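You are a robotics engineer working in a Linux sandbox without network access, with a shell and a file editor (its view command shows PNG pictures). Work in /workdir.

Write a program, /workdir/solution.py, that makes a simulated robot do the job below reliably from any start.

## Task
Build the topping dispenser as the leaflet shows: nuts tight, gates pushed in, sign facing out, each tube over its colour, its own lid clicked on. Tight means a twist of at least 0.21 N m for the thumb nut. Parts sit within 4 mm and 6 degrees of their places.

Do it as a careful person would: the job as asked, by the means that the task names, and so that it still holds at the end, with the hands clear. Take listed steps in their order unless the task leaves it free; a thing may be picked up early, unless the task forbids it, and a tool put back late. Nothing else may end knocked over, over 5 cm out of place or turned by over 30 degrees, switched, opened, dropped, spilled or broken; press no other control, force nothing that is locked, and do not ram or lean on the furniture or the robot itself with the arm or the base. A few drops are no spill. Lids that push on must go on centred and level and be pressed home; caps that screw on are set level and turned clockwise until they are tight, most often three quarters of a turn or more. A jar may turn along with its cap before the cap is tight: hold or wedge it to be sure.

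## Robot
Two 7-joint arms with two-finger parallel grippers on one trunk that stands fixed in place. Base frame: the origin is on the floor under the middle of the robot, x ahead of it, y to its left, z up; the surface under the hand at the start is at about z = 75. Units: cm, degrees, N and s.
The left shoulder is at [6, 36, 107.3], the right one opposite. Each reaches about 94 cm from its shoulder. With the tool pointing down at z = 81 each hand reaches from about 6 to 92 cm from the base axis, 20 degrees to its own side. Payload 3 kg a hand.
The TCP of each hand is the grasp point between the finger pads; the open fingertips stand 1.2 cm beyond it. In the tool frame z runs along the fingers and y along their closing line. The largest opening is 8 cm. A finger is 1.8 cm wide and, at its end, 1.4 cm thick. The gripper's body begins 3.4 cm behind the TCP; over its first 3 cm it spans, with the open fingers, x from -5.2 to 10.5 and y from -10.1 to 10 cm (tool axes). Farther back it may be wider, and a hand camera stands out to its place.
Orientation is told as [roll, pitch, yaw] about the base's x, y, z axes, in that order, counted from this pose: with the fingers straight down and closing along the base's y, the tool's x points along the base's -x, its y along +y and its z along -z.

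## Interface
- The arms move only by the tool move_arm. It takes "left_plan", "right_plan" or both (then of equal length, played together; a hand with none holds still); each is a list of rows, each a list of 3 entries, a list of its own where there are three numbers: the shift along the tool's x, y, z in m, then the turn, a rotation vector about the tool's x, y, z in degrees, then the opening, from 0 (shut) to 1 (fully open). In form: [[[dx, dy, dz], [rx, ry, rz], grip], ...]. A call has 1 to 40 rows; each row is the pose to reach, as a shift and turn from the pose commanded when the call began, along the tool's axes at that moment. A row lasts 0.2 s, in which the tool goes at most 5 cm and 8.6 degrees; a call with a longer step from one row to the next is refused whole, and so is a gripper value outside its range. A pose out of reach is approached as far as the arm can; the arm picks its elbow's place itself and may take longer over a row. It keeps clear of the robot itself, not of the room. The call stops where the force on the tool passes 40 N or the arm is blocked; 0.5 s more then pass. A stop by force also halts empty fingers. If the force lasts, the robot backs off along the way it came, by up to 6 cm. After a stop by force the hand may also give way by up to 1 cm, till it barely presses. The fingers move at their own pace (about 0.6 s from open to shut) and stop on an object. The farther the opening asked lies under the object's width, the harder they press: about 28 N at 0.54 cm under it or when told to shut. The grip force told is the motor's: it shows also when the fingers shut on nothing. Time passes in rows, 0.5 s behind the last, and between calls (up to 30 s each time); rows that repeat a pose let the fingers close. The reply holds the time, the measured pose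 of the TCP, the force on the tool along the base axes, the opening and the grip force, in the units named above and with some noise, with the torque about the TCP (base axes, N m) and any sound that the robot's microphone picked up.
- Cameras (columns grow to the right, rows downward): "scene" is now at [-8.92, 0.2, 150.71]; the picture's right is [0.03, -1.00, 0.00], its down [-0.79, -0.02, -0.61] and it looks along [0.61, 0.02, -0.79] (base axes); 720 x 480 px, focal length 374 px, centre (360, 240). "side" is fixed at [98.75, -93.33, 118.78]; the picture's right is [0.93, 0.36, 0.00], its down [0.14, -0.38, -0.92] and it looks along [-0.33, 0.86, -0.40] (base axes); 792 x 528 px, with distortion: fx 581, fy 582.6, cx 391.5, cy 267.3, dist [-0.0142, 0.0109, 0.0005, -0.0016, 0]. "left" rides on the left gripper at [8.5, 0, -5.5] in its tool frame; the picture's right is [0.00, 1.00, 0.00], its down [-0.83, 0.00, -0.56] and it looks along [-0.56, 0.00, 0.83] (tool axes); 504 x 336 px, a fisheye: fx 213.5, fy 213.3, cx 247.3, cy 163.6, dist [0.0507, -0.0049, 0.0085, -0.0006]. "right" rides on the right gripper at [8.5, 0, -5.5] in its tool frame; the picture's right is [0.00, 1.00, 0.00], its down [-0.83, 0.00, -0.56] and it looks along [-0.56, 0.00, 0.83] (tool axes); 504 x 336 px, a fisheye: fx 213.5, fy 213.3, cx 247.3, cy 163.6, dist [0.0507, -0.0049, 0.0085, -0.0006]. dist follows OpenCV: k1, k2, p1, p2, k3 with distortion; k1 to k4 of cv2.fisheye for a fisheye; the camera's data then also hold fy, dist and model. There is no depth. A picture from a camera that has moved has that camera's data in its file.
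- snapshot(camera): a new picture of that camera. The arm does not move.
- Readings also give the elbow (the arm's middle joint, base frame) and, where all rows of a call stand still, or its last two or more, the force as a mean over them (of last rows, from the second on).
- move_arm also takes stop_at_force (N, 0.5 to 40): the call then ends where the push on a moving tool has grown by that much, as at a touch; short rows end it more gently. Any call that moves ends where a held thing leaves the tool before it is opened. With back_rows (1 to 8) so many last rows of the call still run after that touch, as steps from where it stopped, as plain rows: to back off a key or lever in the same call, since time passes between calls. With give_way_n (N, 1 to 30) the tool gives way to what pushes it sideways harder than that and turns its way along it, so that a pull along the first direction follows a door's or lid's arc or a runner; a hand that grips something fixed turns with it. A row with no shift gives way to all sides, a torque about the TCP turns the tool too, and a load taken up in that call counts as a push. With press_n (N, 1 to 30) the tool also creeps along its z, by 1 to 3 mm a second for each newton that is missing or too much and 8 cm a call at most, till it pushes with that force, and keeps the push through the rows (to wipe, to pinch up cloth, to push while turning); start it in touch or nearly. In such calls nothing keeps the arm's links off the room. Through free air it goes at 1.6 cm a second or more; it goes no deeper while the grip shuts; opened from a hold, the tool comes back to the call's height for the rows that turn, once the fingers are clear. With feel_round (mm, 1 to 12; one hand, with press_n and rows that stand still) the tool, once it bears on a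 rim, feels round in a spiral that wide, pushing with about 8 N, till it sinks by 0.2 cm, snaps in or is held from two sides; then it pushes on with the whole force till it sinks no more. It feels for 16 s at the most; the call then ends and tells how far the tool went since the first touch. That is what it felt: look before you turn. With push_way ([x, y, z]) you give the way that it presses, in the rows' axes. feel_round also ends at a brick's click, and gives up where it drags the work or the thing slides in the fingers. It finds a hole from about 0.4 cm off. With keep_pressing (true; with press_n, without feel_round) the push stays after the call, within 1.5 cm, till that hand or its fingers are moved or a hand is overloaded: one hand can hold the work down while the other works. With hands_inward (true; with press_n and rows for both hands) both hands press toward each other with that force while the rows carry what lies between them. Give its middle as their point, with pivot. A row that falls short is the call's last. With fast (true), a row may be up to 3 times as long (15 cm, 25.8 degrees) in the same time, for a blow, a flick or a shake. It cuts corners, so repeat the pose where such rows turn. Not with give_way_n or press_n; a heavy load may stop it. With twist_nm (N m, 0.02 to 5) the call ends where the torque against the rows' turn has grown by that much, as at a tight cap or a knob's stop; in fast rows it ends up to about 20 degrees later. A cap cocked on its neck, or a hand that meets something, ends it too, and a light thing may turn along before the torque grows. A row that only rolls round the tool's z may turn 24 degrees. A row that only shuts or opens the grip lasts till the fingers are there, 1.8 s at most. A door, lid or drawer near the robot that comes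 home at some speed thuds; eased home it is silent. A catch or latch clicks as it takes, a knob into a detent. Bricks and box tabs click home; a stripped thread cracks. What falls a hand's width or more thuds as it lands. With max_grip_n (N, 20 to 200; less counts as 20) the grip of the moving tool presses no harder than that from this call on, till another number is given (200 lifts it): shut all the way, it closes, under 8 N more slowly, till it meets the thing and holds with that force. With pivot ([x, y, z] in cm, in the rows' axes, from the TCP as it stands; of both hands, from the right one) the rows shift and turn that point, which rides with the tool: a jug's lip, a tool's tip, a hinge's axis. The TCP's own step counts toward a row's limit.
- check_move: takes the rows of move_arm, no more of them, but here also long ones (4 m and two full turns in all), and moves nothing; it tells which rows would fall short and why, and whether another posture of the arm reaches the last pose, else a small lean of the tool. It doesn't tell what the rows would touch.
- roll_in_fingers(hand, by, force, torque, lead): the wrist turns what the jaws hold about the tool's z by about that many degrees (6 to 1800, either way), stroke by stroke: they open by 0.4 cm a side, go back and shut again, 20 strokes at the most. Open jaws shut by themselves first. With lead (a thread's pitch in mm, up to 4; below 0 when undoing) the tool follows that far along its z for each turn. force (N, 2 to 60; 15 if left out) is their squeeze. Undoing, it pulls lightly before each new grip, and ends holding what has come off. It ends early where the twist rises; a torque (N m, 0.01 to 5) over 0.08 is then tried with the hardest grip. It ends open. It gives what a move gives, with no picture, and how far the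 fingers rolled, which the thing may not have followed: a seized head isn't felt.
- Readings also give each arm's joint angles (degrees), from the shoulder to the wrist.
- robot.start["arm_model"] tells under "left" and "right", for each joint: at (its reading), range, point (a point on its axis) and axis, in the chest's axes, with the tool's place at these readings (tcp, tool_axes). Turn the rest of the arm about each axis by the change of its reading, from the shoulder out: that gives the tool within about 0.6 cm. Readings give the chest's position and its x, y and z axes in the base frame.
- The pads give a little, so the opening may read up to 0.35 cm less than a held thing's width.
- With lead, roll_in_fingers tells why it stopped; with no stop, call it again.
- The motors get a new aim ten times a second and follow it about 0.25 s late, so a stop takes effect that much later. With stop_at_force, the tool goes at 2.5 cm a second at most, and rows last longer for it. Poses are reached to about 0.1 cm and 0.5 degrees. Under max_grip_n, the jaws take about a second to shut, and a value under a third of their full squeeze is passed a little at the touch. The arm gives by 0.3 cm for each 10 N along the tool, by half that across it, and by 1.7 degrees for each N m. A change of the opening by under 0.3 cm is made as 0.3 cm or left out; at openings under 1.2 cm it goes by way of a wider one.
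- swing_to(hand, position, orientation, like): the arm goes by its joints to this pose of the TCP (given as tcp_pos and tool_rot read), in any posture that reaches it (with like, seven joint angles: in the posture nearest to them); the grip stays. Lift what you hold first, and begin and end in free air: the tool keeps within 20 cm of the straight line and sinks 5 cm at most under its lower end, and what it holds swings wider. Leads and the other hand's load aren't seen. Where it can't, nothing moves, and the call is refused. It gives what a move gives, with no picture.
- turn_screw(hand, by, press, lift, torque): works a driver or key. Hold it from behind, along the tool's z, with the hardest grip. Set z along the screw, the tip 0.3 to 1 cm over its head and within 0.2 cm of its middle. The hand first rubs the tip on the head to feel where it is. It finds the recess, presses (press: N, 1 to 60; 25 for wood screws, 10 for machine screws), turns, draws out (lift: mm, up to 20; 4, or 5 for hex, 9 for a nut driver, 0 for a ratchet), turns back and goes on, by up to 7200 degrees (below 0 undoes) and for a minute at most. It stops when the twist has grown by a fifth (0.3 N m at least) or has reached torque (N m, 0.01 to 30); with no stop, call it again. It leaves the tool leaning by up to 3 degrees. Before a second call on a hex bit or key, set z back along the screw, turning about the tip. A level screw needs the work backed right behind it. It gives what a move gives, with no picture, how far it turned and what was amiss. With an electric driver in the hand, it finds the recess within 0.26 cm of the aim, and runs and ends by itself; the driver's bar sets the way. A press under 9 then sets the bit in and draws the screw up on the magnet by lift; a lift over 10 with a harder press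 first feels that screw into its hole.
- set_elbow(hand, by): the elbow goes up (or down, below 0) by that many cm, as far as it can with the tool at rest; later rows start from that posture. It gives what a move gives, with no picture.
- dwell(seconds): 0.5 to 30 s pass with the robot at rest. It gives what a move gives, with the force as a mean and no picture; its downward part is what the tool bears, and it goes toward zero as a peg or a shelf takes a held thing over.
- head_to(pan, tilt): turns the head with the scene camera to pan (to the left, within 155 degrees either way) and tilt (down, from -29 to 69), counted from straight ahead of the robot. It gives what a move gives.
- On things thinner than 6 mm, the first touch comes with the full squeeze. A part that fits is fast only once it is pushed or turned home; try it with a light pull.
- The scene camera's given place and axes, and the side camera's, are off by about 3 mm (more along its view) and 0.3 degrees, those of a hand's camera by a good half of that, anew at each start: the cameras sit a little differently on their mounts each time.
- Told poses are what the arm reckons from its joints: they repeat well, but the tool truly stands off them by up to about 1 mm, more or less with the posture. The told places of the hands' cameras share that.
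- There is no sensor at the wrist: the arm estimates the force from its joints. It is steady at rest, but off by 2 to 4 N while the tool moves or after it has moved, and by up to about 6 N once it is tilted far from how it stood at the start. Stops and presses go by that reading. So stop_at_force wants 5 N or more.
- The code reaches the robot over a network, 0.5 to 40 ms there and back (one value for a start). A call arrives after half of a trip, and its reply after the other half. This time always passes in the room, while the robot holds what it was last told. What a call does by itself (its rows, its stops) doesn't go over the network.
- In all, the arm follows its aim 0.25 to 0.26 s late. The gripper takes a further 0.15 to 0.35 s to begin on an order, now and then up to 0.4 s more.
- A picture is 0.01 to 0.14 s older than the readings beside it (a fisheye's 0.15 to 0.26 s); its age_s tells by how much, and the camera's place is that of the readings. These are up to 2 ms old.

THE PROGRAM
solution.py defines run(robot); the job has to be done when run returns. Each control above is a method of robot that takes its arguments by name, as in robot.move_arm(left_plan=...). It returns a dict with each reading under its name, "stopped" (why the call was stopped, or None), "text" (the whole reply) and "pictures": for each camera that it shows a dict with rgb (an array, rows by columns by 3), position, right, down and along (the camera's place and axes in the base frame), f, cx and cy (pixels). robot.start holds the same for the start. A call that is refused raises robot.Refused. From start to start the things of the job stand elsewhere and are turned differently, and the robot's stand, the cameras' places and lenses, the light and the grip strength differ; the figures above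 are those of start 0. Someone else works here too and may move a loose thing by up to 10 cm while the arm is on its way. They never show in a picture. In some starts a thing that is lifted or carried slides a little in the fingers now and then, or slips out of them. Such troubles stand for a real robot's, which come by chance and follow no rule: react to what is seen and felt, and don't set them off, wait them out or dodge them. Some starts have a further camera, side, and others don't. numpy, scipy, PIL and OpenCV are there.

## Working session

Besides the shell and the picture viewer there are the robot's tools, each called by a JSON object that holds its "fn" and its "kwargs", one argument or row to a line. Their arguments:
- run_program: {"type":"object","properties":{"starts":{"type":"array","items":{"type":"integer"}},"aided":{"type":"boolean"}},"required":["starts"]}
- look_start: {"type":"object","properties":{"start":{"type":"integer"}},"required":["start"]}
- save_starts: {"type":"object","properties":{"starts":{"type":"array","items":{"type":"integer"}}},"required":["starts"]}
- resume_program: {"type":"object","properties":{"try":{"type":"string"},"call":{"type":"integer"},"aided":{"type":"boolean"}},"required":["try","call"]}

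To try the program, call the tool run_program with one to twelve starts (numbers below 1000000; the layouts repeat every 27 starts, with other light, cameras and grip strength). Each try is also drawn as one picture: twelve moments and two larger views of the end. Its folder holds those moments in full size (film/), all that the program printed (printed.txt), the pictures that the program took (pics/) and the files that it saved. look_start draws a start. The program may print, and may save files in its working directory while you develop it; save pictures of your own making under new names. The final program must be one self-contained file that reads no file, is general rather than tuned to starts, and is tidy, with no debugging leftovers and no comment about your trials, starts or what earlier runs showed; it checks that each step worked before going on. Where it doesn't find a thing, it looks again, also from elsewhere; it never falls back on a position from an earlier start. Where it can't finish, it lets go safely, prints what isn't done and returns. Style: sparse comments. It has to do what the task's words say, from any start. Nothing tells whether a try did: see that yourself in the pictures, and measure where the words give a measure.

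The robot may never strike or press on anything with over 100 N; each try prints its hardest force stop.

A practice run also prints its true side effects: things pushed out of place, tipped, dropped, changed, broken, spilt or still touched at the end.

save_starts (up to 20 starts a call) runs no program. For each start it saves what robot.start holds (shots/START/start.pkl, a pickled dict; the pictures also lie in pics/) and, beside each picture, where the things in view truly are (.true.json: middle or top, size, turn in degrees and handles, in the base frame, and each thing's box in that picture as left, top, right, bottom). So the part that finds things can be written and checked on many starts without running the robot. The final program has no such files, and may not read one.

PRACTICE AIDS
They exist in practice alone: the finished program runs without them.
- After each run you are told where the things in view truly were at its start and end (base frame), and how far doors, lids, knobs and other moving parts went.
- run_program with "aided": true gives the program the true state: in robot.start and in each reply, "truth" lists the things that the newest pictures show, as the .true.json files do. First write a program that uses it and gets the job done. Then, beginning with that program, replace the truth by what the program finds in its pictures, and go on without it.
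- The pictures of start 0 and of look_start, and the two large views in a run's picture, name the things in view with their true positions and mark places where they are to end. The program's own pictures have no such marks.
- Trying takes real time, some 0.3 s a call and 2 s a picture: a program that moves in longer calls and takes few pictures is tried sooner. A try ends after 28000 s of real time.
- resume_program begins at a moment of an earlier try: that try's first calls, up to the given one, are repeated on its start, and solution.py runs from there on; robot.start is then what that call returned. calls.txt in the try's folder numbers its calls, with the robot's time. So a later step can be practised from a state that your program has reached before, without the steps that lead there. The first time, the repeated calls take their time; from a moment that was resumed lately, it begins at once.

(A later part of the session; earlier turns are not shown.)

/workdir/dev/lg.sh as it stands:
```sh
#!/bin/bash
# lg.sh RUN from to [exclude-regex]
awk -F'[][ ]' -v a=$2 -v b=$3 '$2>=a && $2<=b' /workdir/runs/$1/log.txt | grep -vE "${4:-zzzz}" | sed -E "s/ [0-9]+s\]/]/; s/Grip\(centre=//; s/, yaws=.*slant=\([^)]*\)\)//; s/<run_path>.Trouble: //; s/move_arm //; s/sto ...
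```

{"fn": "run_program", "kwargs": {
  "starts": [181,182,183,184,186,187,188,189,190,191,192,193]
}}

```text
start 181: the program ran to its end; ended at 2046 s after 858 calls; force stops 1, the hardest at 40 N; side effects: none; picture: runs/050_start181/film.png
truly, at the start (base frame, cm): dispenser stand middle [65.6, 9.3, 80.9], turned 95.0 degrees; crumb tray middle [82.2, -17.1, 75.8], turned 165.0 degrees; dispenser bridge middle [47.2, 7.6, 75.8], turned 92.0 degrees; topping sign middle [61.1, -18.8, 76.9], turned 95.0 degrees; topping cup middle [53.9, -35.9, 76.6], turned -153.0 degrees; valve body middle [63.0, 62.1, 77.7], turned 100.0 degrees; slide gate middle [82.7, 27.3, 76.3], turned -168.0 degrees; chocolate chip tube middle [38.1, 54.9, 79.6], turned 163.0 degrees; topping cup middle [45.5, -22.7, 76.6], turned 62.0 degrees; valve body middle [70.0, 54.5, 77.7], turned 176.0 degrees; slide gate middle [82.0, 36.4, 76.3], turned 177.0 degrees; sprinkle tube middle [38.6, 40.1, 79.6], turned -120.0 degrees; topping cup middle [41.4, -13.9, 76.6], turned 133.0 degrees; valve body middle [58.0, 47.6, 78.3], turned 90.0 degrees; slide gate middle [81.3, 45.3, 76.3], turned -170.0 degrees; pistachio tube middle [50.0, 39.4, 80.3], turned 90.0 degrees
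truly, at the end (base frame, cm): dispenser stand middle [63.1, 10.0, 80.9], turned 80.0 degrees; crumb tray middle [62.3, 10.2, 77.4], turned -100.0 degrees; dispenser bridge middle [62.4, 10.1, 85.2], turned -100.0 degrees; topping sign middle [67.9, 9.2, 77.9], turned 80.0 degrees; topping cup middle [61.0, 2.7, 78.6], turned -103.0 degrees; valve body middle [63.8, 17.7, 86.1], turned -100.0 degrees; slide gate middle [64.5, 17.5, 87.4], turned 80.0 degrees; chocolate chip tube middle [61.1, 2.7, 92.1], turned 110.0 degrees; topping cup middle [62.4, 10.3, 78.6], turned 6.0 degrees; valve body middle [61.1, 2.7, 86.1], turned 81.0 degrees; slide gate middle [63.0, 10.0, 87.4], turned 80.0 degrees; sprinkle tube middle [62.3, 10.2, 92.1], turned -41.0 degrees; topping cup middle [63.7, 17.7, 78.6], turned 33.0 degrees; valve body middle [62.3, 10.2, 86.1], turned -100.0 degrees; slide gate middle [61.7, 2.6, 87.4], turned 81.0 degrees; pistachio tube middle [63.8, 17.7, 92.1], turned 25.0 degrees

start 182: the program ran to its end; ended at 1905 s after 819 calls; force stops 0; side effects: none; picture: runs/050_start182/film.png
truly, at the start (base frame, cm): dispenser stand middle [61.7, 5.9, 80.9], turned 86.0 degrees; crumb tray middle [85.5, -11.4, 75.8], turned -5.0 degrees; dispenser bridge middle [49.6, 9.0, 75.8], turned 90.0 degrees; topping sign middle [63.8, -22.4, 76.9], turned 110.0 degrees; topping cup middle [51.3, -16.3, 76.6], turned 160.0 degrees; valve body middle [58.0, 31.2, 78.3], turned 90.0 degrees; slide gate middle [66.2, 60.9, 76.3], turned -81.0 degrees; chocolate chip tube middle [48.4, 58.9, 79.6], turned -172.0 degrees; topping cup middle [60.5, -44.6, 76.6], turned 173.0 degrees; valve body middle [78.7, 23.1, 77.7], turned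 -106.0 degrees; slide gate middle [83.0, 34.1, 76.3], turned 165.0 degrees; sprinkle tube middle [50.0, 31.2, 80.3], turned 90.0 degrees; topping cup middle [31.7, -37.4, 76.6], turned 137.0 degrees; valve body middle [69.8, 50.1, 77.7], turned 60.0 degrees; slide gate middle [69.7, 40.6, 76.3], turned -134.0 degrees; pistachio tube middle [40.2, 40.6, 79.6], turned 118.0 degrees
truly, at the end (base frame, cm): dispenser stand middle [61.7, 5.9, 80.9], turned 86.0 degrees; crumb tray middle [61.0, 5.9, 77.4], turned 86.0 degrees; dispenser bridge middle [61.0, 5.9, 85.2], turned 86.0 degrees; topping sign middle [66.6, 5.6, 77.9], turned 86.0 degrees; topping cup middle [61.0, 5.9, 78.6], turned 171.0 degrees; valve body middle [61.6, 13.5, 86.1], turned 87.0 degrees; slide gate middle [61.1, -1.7, 87.4], turned 85.0 degrees; chocolate chip tube middle [60.5, -1.6, 92.1], turned 64.0 degrees; topping cup middle [60.6, -1.8, 78.6], turned -115.0 degrees; valve body middle [61.1, 6.0, 86.1], turned 86.0 degrees; slide gate middle [62.3, 13.5, 87.4], turned 87.0 degrees; sprinkle tube middle [61.1, 6.0, 92.1], turned 27.0 degrees; topping cup middle [61.5, 13.4, 78.6], turned 89.0 degrees; valve body middle [60.5, -1.6, 86.1], turned -95.0 degrees; slide gate middle [61.8, 5.9, 87.4], turned 86.0 degrees; pistachio tube middle [61.7, 13.5, 92.1], turned -153.0 degrees

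start 183: the program ran to its end; ended at 2219 s after 953 calls; force stops 0; side effects: none; picture: runs/050_start183/film.png
truly, at the start (base frame, cm): dispenser stand middle [65.2, 8.4, 80.9], turned 90.0 degrees; crumb tray middle [79.8, -25.9, 75.8], turned -83.0 degrees; dispenser bridge middle [50.3, 7.9, 75.8], turned 90.0 degrees; topping sign middle [65.4, -26.6, 76.9], turned 121.0 degrees; topping cup middle [33.6, -19.8, 76.6], turned 138.0 degrees; valve body middle [84.9, 18.1, 77.7], turned 165.0 degrees; slide gate middle [56.4, 15.1, 76.3], turned 179.0 degrees; chocolate chip tube middle [46.6, 59.5, 79.6], turned 159.0 degrees; topping cup middle [52.6, -20.8, 76.6], turned -11.0 degrees; valve body middle [65.0, 58.4, 77.7], turned 56.0 degrees; slide gate middle [90.7, 30.2, 76.3], turned 176.0 degrees; sprinkle tube middle [37.4, 40.7, 79.6], turned 162.0 degrees; topping cup middle [88.1, 5.8, 76.6], turned -8.0 degrees; valve body middle [70.0, 35.3, 77.4], turned -127.0 degrees; slide gate middle [76.6, 43.0, 76.3], turned -116.0 degrees; pistachio tube middle [37.5, 51.1, 79.6], turned 87.0 degrees
truly, at the end (base frame, cm): dispenser stand middle [61.6, 8.5, 80.9], turned 90.0 degrees; crumb tray middle [61.0, 8.5, 77.4], turned -90.0 degrees; dispenser bridge middle [60.9, 8.5, 85.2], turned 90.0 degrees; topping sign middle [66.5, 8.6, 77.9], turned 90.0 degrees; topping cup middle [61.0, 8.5, 78.6], turned 153.0 degrees; valve body middle [60.9, 8.6, 86.1], turned 91.0 degrees; slide gate middle [61.7, 1.0, 87.4], turned 90.0 degrees; chocolate chip tube middle [61.0, 1.0, 92.1], turned 37.0 degrees; topping cup middle [61.0, 0.8, 78.6], turned 35.0 degrees; valve body middle [61.0, 1.0, 86.1], turned -90.0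 degrees; slide gate middle [61.6, 16.2, 87.4], turned 91.0 degrees; sprinkle tube middle [60.9, 8.6, 92.1], turned 159.0 degrees; topping cup middle [61.0, 16.1, 78.6], turned -172.0 degrees; valve body middle [60.9, 16.1, 86.1], turned 91.0 degrees; slide gate middle [61.5, 8.6, 87.4], turned 91.0 degrees; pistachio tube middle [60.9, 16.1, 92.1], turned 89.0 degrees

start 184: the program ran to its end; ended at 2443 s after 1024 calls; force stops 0; side effects: none; picture: runs/050_start184/film.png
truly, at the start (base frame, cm): dispenser stand middle [72.9, 3.6, 80.9], turned -172.0 degrees; crumb tray middle [88.7, -19.9, 75.8], turned -101.0 degrees; dispenser bridge middle [48.9, 3.9, 75.8], turned 90.0 degrees; topping sign middle [64.7, -15.7, 76.9], turned 114.0 degrees; topping cup middle [55.0, -36.6, 76.6], turned 26.0 degrees; valve body middle [75.5, 38.8, 77.7], turned 122.0 degrees; slide gate middle [59.0, 19.1, 76.3], turned 3.0 degrees; chocolate chip tube middle [73.2, 29.7, 79.6], turned -67.0 degrees; topping cup middle [35.5, -22.5, 76.6], turned -126.0 degrees; valve body middle [39.2, 44.3, 77.7], turned -92.0 degrees; slide gate middle [74.2, 20.1, 76.3], turned -35.0 degrees; sprinkle tube middle [50.0, 39.4, 80.3], turned 159.0 degrees; topping cup middle [53.4, -23.8, 76.6], turned 7.0 degrees; valve body middle [66.8, 41.7, 77.7], turned -180.0 degrees; slide gate middle [71.8, 58.9, 76.3], turned 40.0 degrees; pistachio tube middle [47.8, 60.2, 79.6], turned -127.0 degrees
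truly, at the end (base frame, cm): dispenser stand middle [51.7, 3.3, 80.9], turned 80.0 degrees; crumb tray middle [50.9, 3.4, 77.4], turned 80.0 degrees; dispenser bridge middle [50.9, 3.4, 85.2], turned 80.0 degrees; topping sign middle [56.5, 2.4, 77.9], turned 80.0 degrees; topping cup middle [49.7, -4.1, 78.6], turned 61.0 degrees; valve body middle [51.0, 3.4, 86.1], turned 81.0 degrees; slide gate middle [51.8, 3.3, 87.4], turned 81.0 degrees; chocolate chip tube middle [49.7, -4.0, 92.1], turned -108.0 degrees; topping cup middle [52.4, 10.9, 78.6], turned 163.0 degrees; valve body middle [52.3, 11.0, 86.1], turned -100.0 degrees; slide gate middle [52.9, 10.8, 87.4], turned 80.0 degrees; sprinkle tube middle [51.0, 3.4, 92.1], turned 96.0 degrees; topping cup middle [51.0, 3.4, 78.6], turned 12.0 degrees; valve body middle [49.7, -4.0, 86.1], turned 80.0 degrees; slide gate middle [50.4, -4.1, 87.4], turned 80.0 degrees; pistachio tube middle [52.3, 11.0, 92.1], turned 88.0 degrees

start 186: the program ran to its end; ended at 2092 s after 862 calls; force stops 1, the hardest at 40 N; side effects: none; picture: runs/050_start186/film.png
truly, at the start (base frame, cm): dispenser stand middle [73.5, 8.6, 80.9], turned 143.0 degrees; crumb tray middle [76.6, -17.4, 75.8], turned 144.0 degrees; dispenser bridge middle [49.2, 3.5, 75.8], turned 93.0 degrees; topping sign middle [56.5, -22.9, 76.9], turned 105.0 degrees; topping cup middle [58.5, -39.1, 76.6], turned 101.0 degrees; valve body middle [65.5, 53.1, 77.7], turned -86.0 degrees; slide gate middle [73.4, 37.4, 76.3], turned 92.0 degrees; chocolate chip tube middle [43.2, 50.6, 79.6], turned -177.0 degrees; topping cup middle [39.5, -11.9, 76.6], turned -73.0 degrees; valve body middle [62.1,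 61.0, 77.7], turned -148.0 degrees; slide gate middle [74.8, 44.5, 76.3], turned 127.0 degrees; sprinkle tube middle [50.0, 31.2, 80.3], turned 90.0 degrees; topping cup middle [47.8, -19.8, 76.6], turned -51.0 degrees; valve body middle [84.2, 56.3, 77.7], turned 71.0 degrees; slide gate middle [68.1, 30.1, 76.3], turned -69.0 degrees; pistachio tube middle [39.2, 41.8, 79.6], turned 136.0 degrees
truly, at the end (base frame, cm): dispenser stand middle [63.4, 4.0, 80.9], turned 88.0 degrees; crumb tray middle [62.6, 3.9, 77.4], turned -92.0 degrees; dispenser bridge middle [62.6, 4.0, 85.2], turned 88.0 degrees; topping sign middle [68.3, 3.8, 77.9], turned 88.0 degrees; topping cup middle [62.4, -3.6, 78.6], turned 159.0 degrees; valve body middle [62.4, -3.6, 86.1], turned 88.0 degrees; slide gate middle [63.3, 4.0, 87.4], turned 88.0 degrees; chocolate chip tube middle [62.4, -3.5, 92.1], turned 135.0 degrees; topping cup middle [62.9, 11.4, 78.6], turned -165.0 degrees; valve body middle [63.0, 11.6, 86.1], turned 87.0 degrees; slide gate middle [63.1, -3.6, 87.4], turned 88.0 degrees; sprinkle tube middle [62.7, 4.1, 92.1], turned 36.0 degrees; topping cup middle [62.7, 3.9, 78.6], turned -40.0 degrees; valve body middle [62.6, 4.0, 86.1], turned -92.0 degrees; slide gate middle [63.7, 11.5, 87.4], turned 87.0 degrees; pistachio tube middle [63.1, 11.6, 92.1], turned -148.0 degrees

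start 187: the program ran to its end; ended at 2403 s after 1026 calls; force stops 0; side effects: none; picture: runs/050_start187/film.png
truly, at the start (base frame, cm): dispenser stand middle [82.1, -6.2, 80.9], turned -32.0 degrees; crumb tray middle [77.4, -26.9, 75.8], turned 0.0 degrees; dispenser bridge middle [49.7, -10.4, 75.8], turned 89.0 degrees; topping sign middle [58.9, -29.6, 76.9], turned 93.0 degrees; topping cup middle [60.4, -4.1, 76.6], turned -86.0 degrees; valve body middle [87.1, 14.6, 77.7], turned -45.0 degrees; slide gate middle [59.1, 52.0, 76.3], turned 149.0 degrees; chocolate chip tube middle [74.2, 38.3, 79.6], turned -103.0 degrees; topping cup middle [49.6, -35.4, 76.6], turned -18.0 degrees; valve body middle [40.4, 43.5, 77.7], turned 102.0 degrees; slide gate middle [31.4, 26.2, 76.3], turned -124.0 degrees; sprinkle tube middle [50.2, 22.6, 80.3], turned 88.0 degrees; topping cup middle [74.1, -36.6, 76.6], turned -26.0 degrees; valve body middle [60.6, 11.5, 77.7], turned -178.0 degrees; slide gate middle [83.2, 28.1, 76.3], turned 177.0 degrees; pistachio tube middle [50.5, 30.8, 80.3], turned 88.0 degrees
truly, at the end (base frame, cm): dispenser stand middle [59.4, 0.3, 80.9], turned 83.0 degrees; crumb tray middle [58.6, 0.3, 77.4], turned 84.0 degrees; dispenser bridge middle [58.7, 0.3, 85.2], turned 83.0 degrees; topping sign middle [64.2, -0.3, 77.9], turned 83.0 degrees; topping cup middle [59.5, 7.9, 78.6], turned -69.0 degrees; valve body middle [59.6, 7.9, 86.1], turned -98.0 degrees; slide gate middle [60.3, 7.8, 87.4], turned 82.0 degrees; chocolate chip tube middle [57.9, -7.2, 92.1], turned -134.0 degrees; topping cup middle [58.6, 0.4, 78.6], turned 6.0 degrees; valve body middle [58.7, 0.3, 86.1], turned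 83.0 degrees; slide gate middle [58.5, -7.3, 87.4], turned 84.0 degrees; sprinkle tube middle [58.7, 0.4, 92.1], turned 82.0 degrees; topping cup middle [57.7, -7.3, 78.6], turned 24.0 degrees; valve body middle [57.9, -7.2, 86.1], turned 84.0 degrees; slide gate middle [59.4, 0.2, 87.4], turned 83.0 degrees; pistachio tube middle [59.6, 7.9, 92.1], turned 20.0 degrees

start 188: the program ran to its end; ended at 1989 s after 864 calls; force stops 0; side effects: none; picture: runs/050_start188/film.png
truly, at the start (base frame, cm): dispenser stand middle [63.6, -2.7, 80.9], turned 88.0 degrees; crumb tray middle [81.9, -43.2, 75.8], turned -74.0 degrees; dispenser bridge middle [84.3, -8.2, 75.8], turned 99.0 degrees; topping sign middle [65.8, -32.5, 76.9], turned 122.0 degrees; topping cup middle [50.1, -35.7, 76.6], turned 85.0 degrees; valve body middle [57.8, 22.5, 78.3], turned 85.0 degrees; slide gate middle [76.0, 39.1, 76.3], turned 59.0 degrees; chocolate chip tube middle [50.1, 13.1, 79.6], turned 36.0 degrees; topping cup middle [49.2, 4.5, 76.6], turned 81.0 degrees; valve body middle [76.1, 23.9, 77.7], turned 84.0 degrees; slide gate middle [59.5, 49.3, 76.3], turned -159.0 degrees; sprinkle tube middle [31.3, 35.9, 79.6], turned -119.0 degrees; topping cup middle [50.0, -8.3, 76.6], turned 136.0 degrees; valve body middle [86.8, 38.2, 77.7], turned 97.0 degrees; slide gate middle [69.0, 29.9, 76.3], turned -30.0 degrees; pistachio tube middle [41.3, 32.7, 79.6], turned 46.0 degrees
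truly, at the end (base frame, cm): dispenser stand middle [63.7, -2.7, 80.9], turned 88.0 degrees; crumb tray middle [62.9, -2.7, 77.4], turned 88.0 degrees; dispenser bridge middle [63.0, -2.7, 85.2], turned 88.0 degrees; topping sign middle [68.6, -2.8, 77.9], turned 88.0 degrees; topping cup middle [62.9, -2.7, 78.6], turned 112.0 degrees; valve body middle [63.0, -2.8, 86.1], turned 89.0 degrees; slide gate middle [63.7, -2.8, 87.4], turned 89.0 degrees; chocolate chip tube middle [62.7, -10.4, 92.1], turned 35.0 degrees; topping cup middle [63.3, 5.0, 78.6], turned 80.0 degrees; valve body middle [62.7, -10.4, 86.1], turned 89.0 degrees; slide gate middle [63.4, -10.4, 87.4], turned 89.0 degrees; sprinkle tube middle [63.0, -2.8, 92.1], turned -90.0 degrees; topping cup middle [62.6, -10.2, 78.6], turned 148.0 degrees; valve body middle [63.2, 4.9, 86.1], turned 88.0 degrees; slide gate middle [63.9, 4.9, 87.4], turned 88.0 degrees; pistachio tube middle [63.2, 5.0, 92.1], turned 92.0 degrees

start 189: the program ran to its end; ended at 2661 s after 1142 calls; force stops 0; side effects: none; picture: runs/050_start189/film.png
truly, at the start (base frame, cm): dispenser stand middle [70.8, -0.1, 80.9], turned -179.0 degrees; crumb tray middle [82.9, -37.0, 75.8], turned -98.0 degrees; dispenser bridge middle [50.0, -1.6, 75.8], turned 90.0 degrees; topping sign middle [59.5, -32.0, 76.9], turned 109.0 degrees; topping cup middle [27.1, -27.8, 76.6], turned -10.0 degrees; valve body middle [66.1, 27.7, 77.3], turned 3.0 degrees; slide gate middle [71.6, 31.1, 76.3], turned 95.0 degrees; chocolate chip tube middle [49.9, 46.7, 79.6], turned 102.0 degrees; topping cup middle [53.8, -49.3, 76.6], turned 108.0 degrees; valve body middle [77.1, 47.5, 77.7], turned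 -47.0 degrees; slide gate middle [78.1, 13.4, 76.3], turned -102.0 degrees; sprinkle tube middle [66.5, 16.2, 79.6], turned -163.0 degrees; topping cup middle [83.2, -15.0, 76.6], turned -126.0 degrees; valve body middle [86.4, 25.7, 77.7], turned 61.0 degrees; slide gate middle [80.7, 34.5, 76.3], turned -59.0 degrees; pistachio tube middle [40.8, 36.6, 79.6], turned -9.0 degrees
truly, at the end (base frame, cm): dispenser stand middle [60.9, -8.0, 80.9], turned 109.0 degrees; crumb tray middle [60.2, -8.3, 77.4], turned -72.0 degrees; dispenser bridge middle [60.2, -8.2, 85.2], turned -71.0 degrees; topping sign middle [65.5, -6.3, 77.9], turned 109.0 degrees; topping cup middle [58.0, -1.1, 78.6], turned -68.0 degrees; valve body middle [57.8, -1.1, 86.1], turned -71.0 degrees; slide gate middle [60.9, -8.0, 87.4], turned 110.0 degrees; chocolate chip tube middle [62.8, -15.3, 92.1], turned 23.0 degrees; topping cup middle [62.7, -15.5, 78.6], turned -158.0 degrees; valve body middle [62.8, -15.4, 86.1], turned -70.0 degrees; slide gate middle [63.4, -15.1, 87.4], turned 110.0 degrees; sprinkle tube middle [60.4, -8.2, 92.1], turned 176.0 degrees; topping cup middle [60.4, -8.3, 78.6], turned 117.0 degrees; valve body middle [60.3, -8.2, 86.1], turned -70.0 degrees; slide gate middle [58.4, -0.9, 87.4], turned 109.0 degrees; pistachio tube middle [57.8, -1.1, 92.1], turned 28.0 degrees

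start 190: the program ran to its end; ended at 2167 s after 937 calls; force stops 1, the hardest at 51 N; side effects: none; picture: runs/050_start190/film.png
truly, at the start (base frame, cm): dispenser stand middle [81.1, 12.5, 80.9], turned 29.0 degrees; crumb tray middle [74.1, -22.8, 75.8], turned 87.0 degrees; dispenser bridge middle [58.1, 10.2, 75.8], turned 86.0 degrees; topping sign middle [62.5, -18.6, 76.9], turned 70.0 degrees; topping cup middle [63.2, -39.6, 76.6], turned -9.0 degrees; valve body middle [76.0, 56.1, 77.7], turned 18.0 degrees; slide gate middle [72.5, 37.4, 76.3], turned 91.0 degrees; chocolate chip tube middle [64.0, 62.2, 79.6], turned 114.0 degrees; topping cup middle [87.1, -9.5, 76.6], turned -156.0 degrees; valve body middle [50.1, 57.3, 77.7], turned -54.0 degrees; slide gate middle [83.9, 48.0, 76.3], turned 142.0 degrees; sprinkle tube middle [55.0, 31.2, 80.3], turned 90.0 degrees; topping cup middle [90.7, -18.9, 76.6], turned -106.0 degrees; valve body middle [94.5, 33.4, 77.7], turned -155.0 degrees; slide gate middle [81.0, 36.4, 76.3], turned -86.0 degrees; pistachio tube middle [55.0, 39.4, 80.3], turned 90.0 degrees
truly, at the end (base frame, cm): dispenser stand middle [62.0, 8.8, 80.9], turned 71.0 degrees; crumb tray middle [61.3, 9.0, 77.4], turned 71.0 degrees; dispenser bridge middle [61.3, 9.1, 85.2], turned 71.0 degrees; topping sign middle [66.6, 7.2, 77.9], turned 71.0 degrees; topping cup middle [58.8, 1.9, 78.6], turned 33.0 degrees; valve body middle [58.9, 1.9, 86.1], turned -110.0 degrees; slide gate middle [61.9, 8.9, 87.4], turned 71.0 degrees; chocolate chip tube middle [58.9, 1.9, 92.1], turned -11.0 degrees; topping cup middle [61.3, 9.0, 78.6], turned -40.0 degrees; valve body middle [61.3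, 9.2, 86.1], turned -109.0 degrees; slide gate middle [59.5, 1.7, 87.4], turned 70.0 degrees; sprinkle tube middle [61.3, 9.2, 92.1], turned 56.0 degrees; topping cup middle [63.7, 16.3, 78.6], turned -79.0 degrees; valve body middle [63.7, 16.3, 86.1], turned 71.0 degrees; slide gate middle [64.3, 16.0, 87.4], turned 71.0 degrees; pistachio tube middle [63.7, 16.2, 92.1], turned 11.0 degrees

start 191: the program ran to its end; ended at 2138 s after 918 calls; force stops 0; side effects: none; picture: runs/050_start191/film.png
truly, at the start (base frame, cm): dispenser stand middle [69.0, -0.2, 80.9], turned 87.0 degrees; crumb tray middle [91.9, -23.5, 75.8], turned 122.0 degrees; dispenser bridge middle [57.5, 3.0, 75.8], turned 90.0 degrees; topping sign middle [74.3, -29.6, 76.9], turned 62.0 degrees; topping cup middle [58.5, -41.4, 76.6], turned -127.0 degrees; valve body middle [75.5, 23.3, 77.4], turned -170.0 degrees; slide gate middle [80.5, 26.9, 76.3], turned -102.0 degrees; chocolate chip tube middle [43.2, 51.5, 79.6], turned -75.0 degrees; topping cup middle [81.9, 6.3, 76.6], turned -176.0 degrees; valve body middle [46.3, 43.5, 77.7], turned 92.0 degrees; slide gate middle [86.4, 50.5, 76.3], turned -169.0 degrees; sprinkle tube middle [89.7, 35.0, 79.6], turned -22.0 degrees; topping cup middle [43.3, -32.5, 76.6], turned 101.0 degrees; valve body middle [74.6, 35.5, 77.7], turned -105.0 degrees; slide gate middle [84.1, 20.2, 76.3], turned -64.0 degrees; pistachio tube middle [55.9, 54.1, 79.6], turned 82.0 degrees
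truly, at the end (base frame, cm): dispenser stand middle [64.6, 0.1, 80.9], turned 90.0 degrees; crumb tray middle [63.9, 0.2, 77.4], turned 90.0 degrees; dispenser bridge middle [63.9, 0.2, 85.2], turned 90.0 degrees; topping sign middle [69.5, 0.1, 77.9], turned 90.0 degrees; topping cup middle [63.9, -7.5, 78.6], turned -67.0 degrees; valve body middle [63.9, 7.8, 86.1], turned 90.0 degrees; slide gate middle [64.7, 0.1, 87.4], turned 90.0 degrees; chocolate chip tube middle [63.9, -7.5, 92.1], turned -150.0 degrees; topping cup middle [64.0, 7.8, 78.6], turned -116.0 degrees; valve body middle [64.0, 0.1, 86.1], turned 90.0 degrees; slide gate middle [64.6, 7.8, 87.4], turned 90.0 degrees; sprinkle tube middle [64.1, 0.1, 92.1], turned -50.0 degrees; topping cup middle [63.9, 0.3, 78.6], turned 130.0 degrees; valve body middle [63.9, -7.5, 86.1], turned 90.0 degrees; slide gate middle [64.6, -7.5, 87.4], turned 90.0 degrees; pistachio tube middle [63.9, 7.8, 92.1], turned -63.0 degrees

start 192: the program ran to its end; ended at 2244 s after 936 calls; force stops 0; side effects: none; picture: runs/050_start192/film.png
truly, at the start (base frame, cm): dispenser stand middle [75.0, 7.7, 80.9], turned 48.0 degrees; crumb tray middle [74.5, -24.9, 75.8], turned -96.0 degrees; dispenser bridge middle [50.1, 8.4, 75.8], turned 83.0 degrees; topping sign middle [61.9, -24.5, 76.9], turned 108.0 degrees; topping cup middle [49.5, -38.6, 76.6], turned 88.0 degrees; valve body middle [58.0, 31.2, 78.3], turned 90.0 degrees; slide gate middle [69.5, 36.8, 76.3], turned 116.0 degrees; chocolate chip tube middle [46.1, 54.4, 79.6], turned -83.0 degrees; topping cup middle [33.9, -19.1, 76.6], turned 21.0 degrees; valve body middle [39.2, 39.1, 77.7], turned 153.0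 degrees; slide gate middle [39.5, 46.6, 76.3], turned -66.0 degrees; sprinkle tube middle [58.2, 58.4, 79.6], turned 71.0 degrees; topping cup middle [43.4, -22.4, 76.6], turned -149.0 degrees; valve body middle [83.0, 40.6, 77.7], turned -113.0 degrees; slide gate middle [72.3, 56.2, 76.3], turned -27.0 degrees; pistachio tube middle [68.2, 46.9, 79.6], turned -106.0 degrees
truly, at the end (base frame, cm): dispenser stand middle [63.7, 10.5, 80.9], turned 81.0 degrees; crumb tray middle [63.0, 10.7, 77.4], turned -99.0 degrees; dispenser bridge middle [63.0, 10.6, 85.2], turned 81.0 degrees; topping sign middle [68.5, 9.7, 77.9], turned 81.0 degrees; topping cup middle [61.7, 3.2, 78.6], turned 124.0 degrees; valve body middle [63.1, 10.7, 86.1], turned 81.0 degrees; slide gate middle [62.5, 3.0, 87.4], turned 81.0 degrees; chocolate chip tube middle [61.9, 3.1, 92.1], turned -135.0 degrees; topping cup middle [64.2, 18.2, 78.6], turned 147.0 degrees; valve body middle [64.1, 18.2, 86.1], turned -99.0 degrees; slide gate middle [63.7, 10.5, 87.4], turned 81.0 degrees; sprinkle tube middle [63.1, 10.7, 92.1], turned -87.0 degrees; topping cup middle [63.1, 10.6, 78.6], turned 157.0 degrees; valve body middle [61.9, 3.1, 86.1], turned 81.0 degrees; slide gate middle [64.8, 18.0, 87.4], turned 81.0 degrees; pistachio tube middle [64.1, 18.2, 92.1], turned 170.0 degrees

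start 193: the program ran to its end; ended at 2559 s after 1082 calls; force stops 1, the hardest at 40 N; side effects: none; picture: runs/050_start193/film.png
truly, at the start (base frame, cm): dispenser stand middle [67.5, -17.6, 80.9], turned -97.0 degrees; crumb tray middle [53.1, 24.1, 75.8], turned 11.0 degrees; dispenser bridge middle [80.7, -17.8, 75.8], turned -92.0 degrees; topping sign middle [68.5, 9.9, 76.9], turned -94.0 degrees; topping cup middle [70.3, 26.9, 76.6], turned -10.0 degrees; valve body middle [70.3, -39.3, 78.3], turned -92.0 degrees; slide gate middle [46.3, -20.0, 76.3], turned 97.0 degrees; chocolate chip tube middle [63.4, -66.2, 79.6], turned 19.0 degrees; topping cup middle [42.8, 0.6, 76.6], turned -96.0 degrees; valve body middle [74.7, -70.0, 77.7], turned 34.0 degrees; slide gate middle [39.5, -24.4, 76.3], turned -6.0 degrees; sprinkle tube middle [78.3, -39.5, 80.3], turned -92.0 degrees; topping cup middle [76.4, 19.0, 76.6], turned 176.0 degrees; valve body middle [39.9, -40.7, 77.7], turned 21.0 degrees; slide gate middle [44.2, -32.6, 76.3], turned 4.0 degrees; pistachio tube middle [90.6, -57.5, 79.6], turned -17.0 degrees
truly, at the end (base frame, cm): dispenser stand middle [54.2, -4.1, 80.9], turned 116.0 degrees; crumb tray middle [53.5, -4.4, 77.4], turned -64.0 degrees; dispenser bridge middle [53.5, -4.4, 85.2], turned -64.0 degrees; topping sign middle [58.5, -1.9, 77.9], turned 116.0 degrees; topping cup middle [56.9, -11.2, 78.6], turned 152.0 degrees; valve body middle [53.6, -4.4, 86.1], turned -64.0 degrees; slide gate middle [57.5, -10.9, 87.4], turned 116.0 degrees; chocolate chip tube middle [57.0, -11.1, 92.1], turned 90.0 degrees; topping cup middle [53.6, -4.3, 78.6], turned -70.0 degrees; valve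 body middle [50.2, 2.4, 86.1], turned 116.0 degrees; slide gate middle [50.8, 2.7, 87.4], turned 117.0 degrees; sprinkle tube middle [53.6, -4.4, 92.1], turned -5.0 degrees; topping cup middle [50.2, 2.5, 78.6], turned -37.0 degrees; valve body middle [56.9, -11.2, 86.1], turned 116.0 degrees; slide gate middle [54.2, -4.1, 87.4], turned 116.0 degrees; pistachio tube middle [50.2, 2.4, 92.1], turned 137.0 degrees
```

```bash
cd /workdir && for d in runs/050_*; do echo "== $d snaps=$(grep -c 'pressed.*snap' $d/log.txt) torque=$(grep -c 'torque asked' $d/log.txt) printed=[$(head -c 200 $d/printed.txt)] end=$(tail -1 $d/log.txt | cut -c1-16)"; grep -h "TROUBLE" $d/log.txt | cut -c1-140; done; ls runs/050_start181 runs/050_start181/film
```

```text
== runs/050_start181 snaps=3 torque=2 printed=[] end=[858 3270s] end;
== runs/050_start182 snaps=3 torque=2 printed=[] end=[819 3195s] end;
== runs/050_start183 snaps=3 torque=2 printed=[] end=[953 3518s] end;
[142 569s] TROUBLE a move wouldn't be safe for the arm
== runs/050_start184 snaps=3 torque=2 printed=[] end=[1024 3749s] end
[155 535s] TROUBLE the fingers didn't shut well on the crumb tray
[615 2462s] TROUBLE the stand has given way
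== runs/050_start186 snaps=3 torque=2 printed=[] end=[862 3404s] end;
== runs/050_start187 snaps=3 torque=2 printed=[] end=[1026 3562s] end
[478 1765s] TROUBLE the valve body has slipped
== runs/050_start188 snaps=3 torque=2 printed=[] end=[864 3545s] end;
[422 1804s] TROUBLE the stand has given way
== runs/050_start189 snaps=3 torque=2 printed=[] end=[1142 4594s] end
[699 3077s] TROUBLE the slide gate has slipped
== runs/050_start190 snaps=3 torque=2 printed=[] end=[937 3483s] end;
== runs/050_start191 snaps=3 torque=2 printed=[] end=[918 3354s] end;
== runs/050_start192 snaps=3 torque=2 printed=[] end=[936 3568s] end;
== runs/050_start193 snaps=3 torque=2 printed=[] end=[1082 3818s] end
[522 1832s] TROUBLE the other hand can't hold the stand
runs/050_start181:
calls.txt
film
film.png
jpg_00.pkl
jpg_01.pkl
jpg_02.pkl
jpg_03.pkl
jpg_04.pkl
jpg_05.pkl
jpg_06.pkl
jpg_07.pkl
jpg_08.pkl
log.txt
pics
printed.txt
solution.py
state_01.pkl
state_02.pkl
state_03.pkl
state_04.pkl
state_05.pkl
state_06.pkl
state_07.pkl
state_08.pkl
state_09.pkl
state_10.pkl
state_11.pkl
state_12.pkl
state_13.pkl
state_14.pkl
state_15.pkl
state_16.pkl
state_17.pkl
state_18.pkl
state_19.pkl
state_20.pkl
state_21.pkl
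state_22.pkl
views.pkl

runs/050_start181/film:
00_0s.png
01_53s.png
02_132s.png
03_194s.png
04_322s.png
05_456s.png
06_731s.png
07_1010s.png
08_1253s.png
09_1467s.png
10_1817s.png
11_2046s.png
```

```bash
cd /workdir && for d in runs/050_*; do echo -n "${d: -3}: "; awk '/ take .*lid/{f=1} / take /&&!/lid/{f=0} f&&/ short| felt| pushed| pressed/{printf "%s %s; ",$3,$4}' $d/log.txt; echo; done; for s in 181 186 190 193; do echo "== $s"; grep -n -i "force" runs/050_start$s/calls.txt | grep -v "as much as was asked" | grep -i "stop" | grep -v stop_at_force | cut -c1-260 | head -5; grep "stopped" runs/050_start$s/log.txt | grep -v "as much as\|torque asked" | cut -c1-220 | head; done
```

```text
181: short 0.14; pressed -0.01; short 0.13; pressed -0.03; short 0.54; felt 0.05; pressed -0.02; 
182: short 0.72; felt 0.09; pressed 0.04; short 0.65; felt 0.12; pressed 0.02; short 0.47; felt 0.07; pressed -0.01; 
183: short 0.12; pressed 0.03; short 0.73; felt 0.09; pressed 0.06; short 0.72; felt 0.18; pressed 0.06; 
184: short 0.13; pressed 0.03; short 0.56; felt 0.09; pressed 0.04; short 0.62; felt 0.18; pressed -0.00; 
186: short 0.14; pressed 0.05; short 0.68; felt 0.08; pressed 0.05; short 0.35; felt 0.01; pressed -0.01; 
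187: short 0.59; felt 0.07; pressed -0.00; short 0.14; pressed 0.01; short 0.33; pressed -0.04; 
188: short 0.65; felt 0.14; pressed 0.05; short 0.63; felt 0.12; pressed 0.05; short 0.57; felt 0.09; pressed 0.06; 
189: short 0.49; felt 0.07; pressed 0.01; short 0.52; felt 0.03; pressed 0.00; short 0.38; felt 0.05; pressed -0.01; 
190: short 0.09; pressed 0.01; short 0.13; pressed -0.06; short 0.43; felt -0.05; pressed -0.04; 
191: short 0.60; felt -0.02; pressed -0.01; short 0.44; felt 0.04; pressed -0.01; short 0.55; felt 0.01; pressed -0.03; 
192: short 0.39; felt 0.04; pressed 0.01; short 0.10; pressed -0.00; short 0.09; pressed 0.03; 
193: short 0.64; felt 0.13; pressed -0.00; short 0.10; pressed -0.00; short 0.59; felt 0.02; pressed -0.01; 
== 181
[182 687s]     move_arm {'max_grip_n': 200} left [47.12, 7.56, 77.71] F [-1.4, -1.5, 0.1] T [0.07, -0.04, 0.14] gap 5.64 left joints allow a turn about the tool's z of: [100.0, -300.0] | stops so far: 1, the hardest at 4
== 186
[852 3390s]     move_arm {'max_grip_n': 200} right [47.06, -29.57, 77.0] F [-0.6, 1.6, -1.9] T [-0.31, 0.03, 0.02] gap 1.81 right joints allow a turn about the tool's z of: [240.0, -170.0] | stops so far: 1, the hardest 
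== 190
[257 893s]     move_arm {'press_n': 12, 'feel_round': 3, 'push_way': [-0.0, 0.01, 1.0]} left [56.73, -4.14, 88.31] F [1.8, -2.2, 0.6] T [0.26, -0.09, -0.06] gap 2.83 left joints allow a turn about the tool's z of: [200.0
[322 1207s]     move_arm {'press_n': 12, 'feel_round': 3, 'push_way': [0.18, 0.0, 0.98]} left [65.74, 22.34, 88.33] F [-1.4, -1.2, 5.4] T [0.24, -0.01, 0.07] gap 2.83 left joints allow a turn about the tool's z of: [300.
[573 2305s]     move_arm {'stop_at_force': 25} right [69.09, 6.5, 88.14] F [1.0, -2.6, 1.4] T [-0.06, 0.2, 0.23] gap 2.81 right joints allow a turn about the tool's z of: [80.0, -290.0] | stops so far: 1, the hardest at 
[826 3229s]     move_arm {'press_n': 12, 'feel_round': 3, 'push_way': [0.17, -0.0, 0.99]} right [63.83, 16.29, 97.52] F [0.6, -0.2, 1.5] T [0.07, 0.02, -0.08] gap 5.59 right joints allow a turn about the tool's z of: [14
== 193
[116 521s]     move_arm {'max_grip_n': 200} right [60.23, -17.79, 84.56] F [0.2, 0.5, -0.4] T [0.05, -0.13, 0.02] gap 0.00 right joints allow a turn about the tool's z of: [130.0, -270.0] | stopped in row 19 (right hand)
[135 612s]     move_arm {'max_grip_n': 200} left [52.75, -2.67, 84.49] F [-0.6, -0.4, -0.3] T [0.07, 0.07, 0.0] gap 0.00 left joints allow a turn about the tool's z of: [270.0, -130.0] | stopped in row 22 (left hand): th
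[390 1372s]     move_arm {'press_n': 12, 'feel_round': 3, 'push_way': [-0.18, -0.0, 0.98]} right [47.37, 8.25, 88.26] F [0.6, 0.6, 0.9] T [0.04, -0.06, -0.01] gap 2.85 right joints allow a turn about the tool's z of: [15
[886 3266s]     move_arm {'press_n': 12, 'feel_round': 3, 'push_way': [0.0, 0.0, 1.0]} left [57.11, -11.36, 97.38] F [0.1, -0.7, 1.4] T [0.15, -0.05, 0.07] gap 5.58 left joints allow a turn about the tool's z of: [220.0,
[1070 3776s]     move_arm {'max_grip_n': 200} left [34.53, -10.75, 76.96] F [-1.0, -0.6, 0.0] T [0.1, -0.19, 0.04] gap 1.83 left joints allow a turn about the tool's z of: [240.0, -160.0] | stops so far: 1, the hardest a
```

```bash
cd /workdir && for p in "181 182" "186 852" "190 573" "193 1070"; do set -- $p; echo "== $1"; W=190 dev/lg.sh 050_start$1 $(($2-3)) $(($2+3)) 'refit'; grep "^\[$2 " runs/050_start$1/log.txt | grep move_arm | cut -c200-520; done
```

```text
== 181
[182] {max_grip_n: 200} left [47.12, 7.56, 77.71] F [-1.4, -1.5, 0.1] gap 5.64 stops so far: 1, the hardest at 40 N | stopped in row 3 (left hand): the force on the tool passed its limit at 
[183] {max_grip_n: 200} left [47.16, 7.57, 77.56] F [1.7, -2.4, 2.4] gap 5.64 stops so far: 1, the hardest at 40 N
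[183] gripped 5.64 39.9 [ 1.7 -2.4 2.4] [-0.08 0.02 -0.04 -0.01 0.3 0.18]
[184] carry [1, 2, 6, 7, 11, 14, 14, 14, 14, 14, 14, 14, 14, 14, 14, 14, 14, 14, 14, 14, 14, 14, 14, 14, 14, 14, 14, 14, 15, 17] 
: 1, the hardest at 40 N | stopped in row 3 (left hand): the force on the tool passed its limit at 40 N (the readings are from after the stop); the commanded pose is now the measured one
== 186
[852] {max_grip_n: 200} right [47.06, -29.57, 77.0] F [-0.6, 1.6, -1.9] gap 1.81 stops so far: 1, the hardest at 40 N | stopped in row 1 (right hand): the force on the tool passed its limit 
[853] {max_grip_n: 200} right [47.07, -29.56, 77.0] F [-0.3, 2.0, -2.7] gap 1.81 stops so far: 1, the hardest at 40 N
[853] gripped 1.81 27.8 [-0.3 2. -2.7] [ 0.12 0.11 0.05 -0. -0. -0.28]
[854] carry [0, 0, 0, 0, 0, 0] 
 far: 1, the hardest at 40 N | stopped in row 1 (right hand): the force on the tool passed its limit at 40 N (the readings are from after the stop); the commanded pose is now the measured one
== 190
[572] {stop: 25} right [69.3, 6.4, 88.23] F [2.8, 1.0, 0.0] gap 2.81 
[572] shove 4.97 [ 0.01 0. 0.01 -0.1 ] [2.8 1. 0. ] [ 0.3 1.1 30.6]
[573] {stop: 25} right [69.09, 6.5, 88.14] F [1.0, -2.6, 1.4] gap 2.81 stops so far: 1, the hardest at 51 N | stopped in row 2 (left hand): the force on the tool passed its limit at 51 N (th
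r: 1, the hardest at 51 N | stopped in row 2 (left hand): the force on the tool passed its limit at 51 N (the readings are from after the stop); the commanded pose is now the measured one
== 193
[1067] {stop: 14} left [34.51, -10.77, 78.61] F [-1.2, -0.4, -0.8] gap 3.53 
[1068] {stop: 6} left [34.63, -10.72, 77.02] F [-1.9, -0.9, -0.4] gap 3.53 
[1070] {max_grip_n: 200} left [34.53, -10.75, 76.96] F [-1.0, -0.6, 0.0] gap 1.83 stops so far: 1, the hardest at 40 N | stopped in row 1 (left hand): the force on the tool passed its limit 
[1071] {max_grip_n: 200} left [34.53, -10.75, 76.97] F [-0.8, -0.2, -0.6] gap 1.80 stops so far: 1, the hardest at 40 N
[1071] gripped 1.80 31.9 [-0.8 -0.2 -0.6] [-0.04 0.01 0.02 -0.09 -0.04 0.07]
[1072] carry [0, 0, 0, 2, 6, 10, 14, 18, 18, 18, 18, 18, 18, 18, 18, 20, 21, 21, 21, 21, 18, 18, 18, 18, 18, 15, 11, 8, 6, 5, 4, 2, 0] 
far: 1, the hardest at 40 N | stopped in row 1 (left hand): the force on the tool passed its limit at 40 N (the readings are from after the stop); the commanded pose is now the measured one
```

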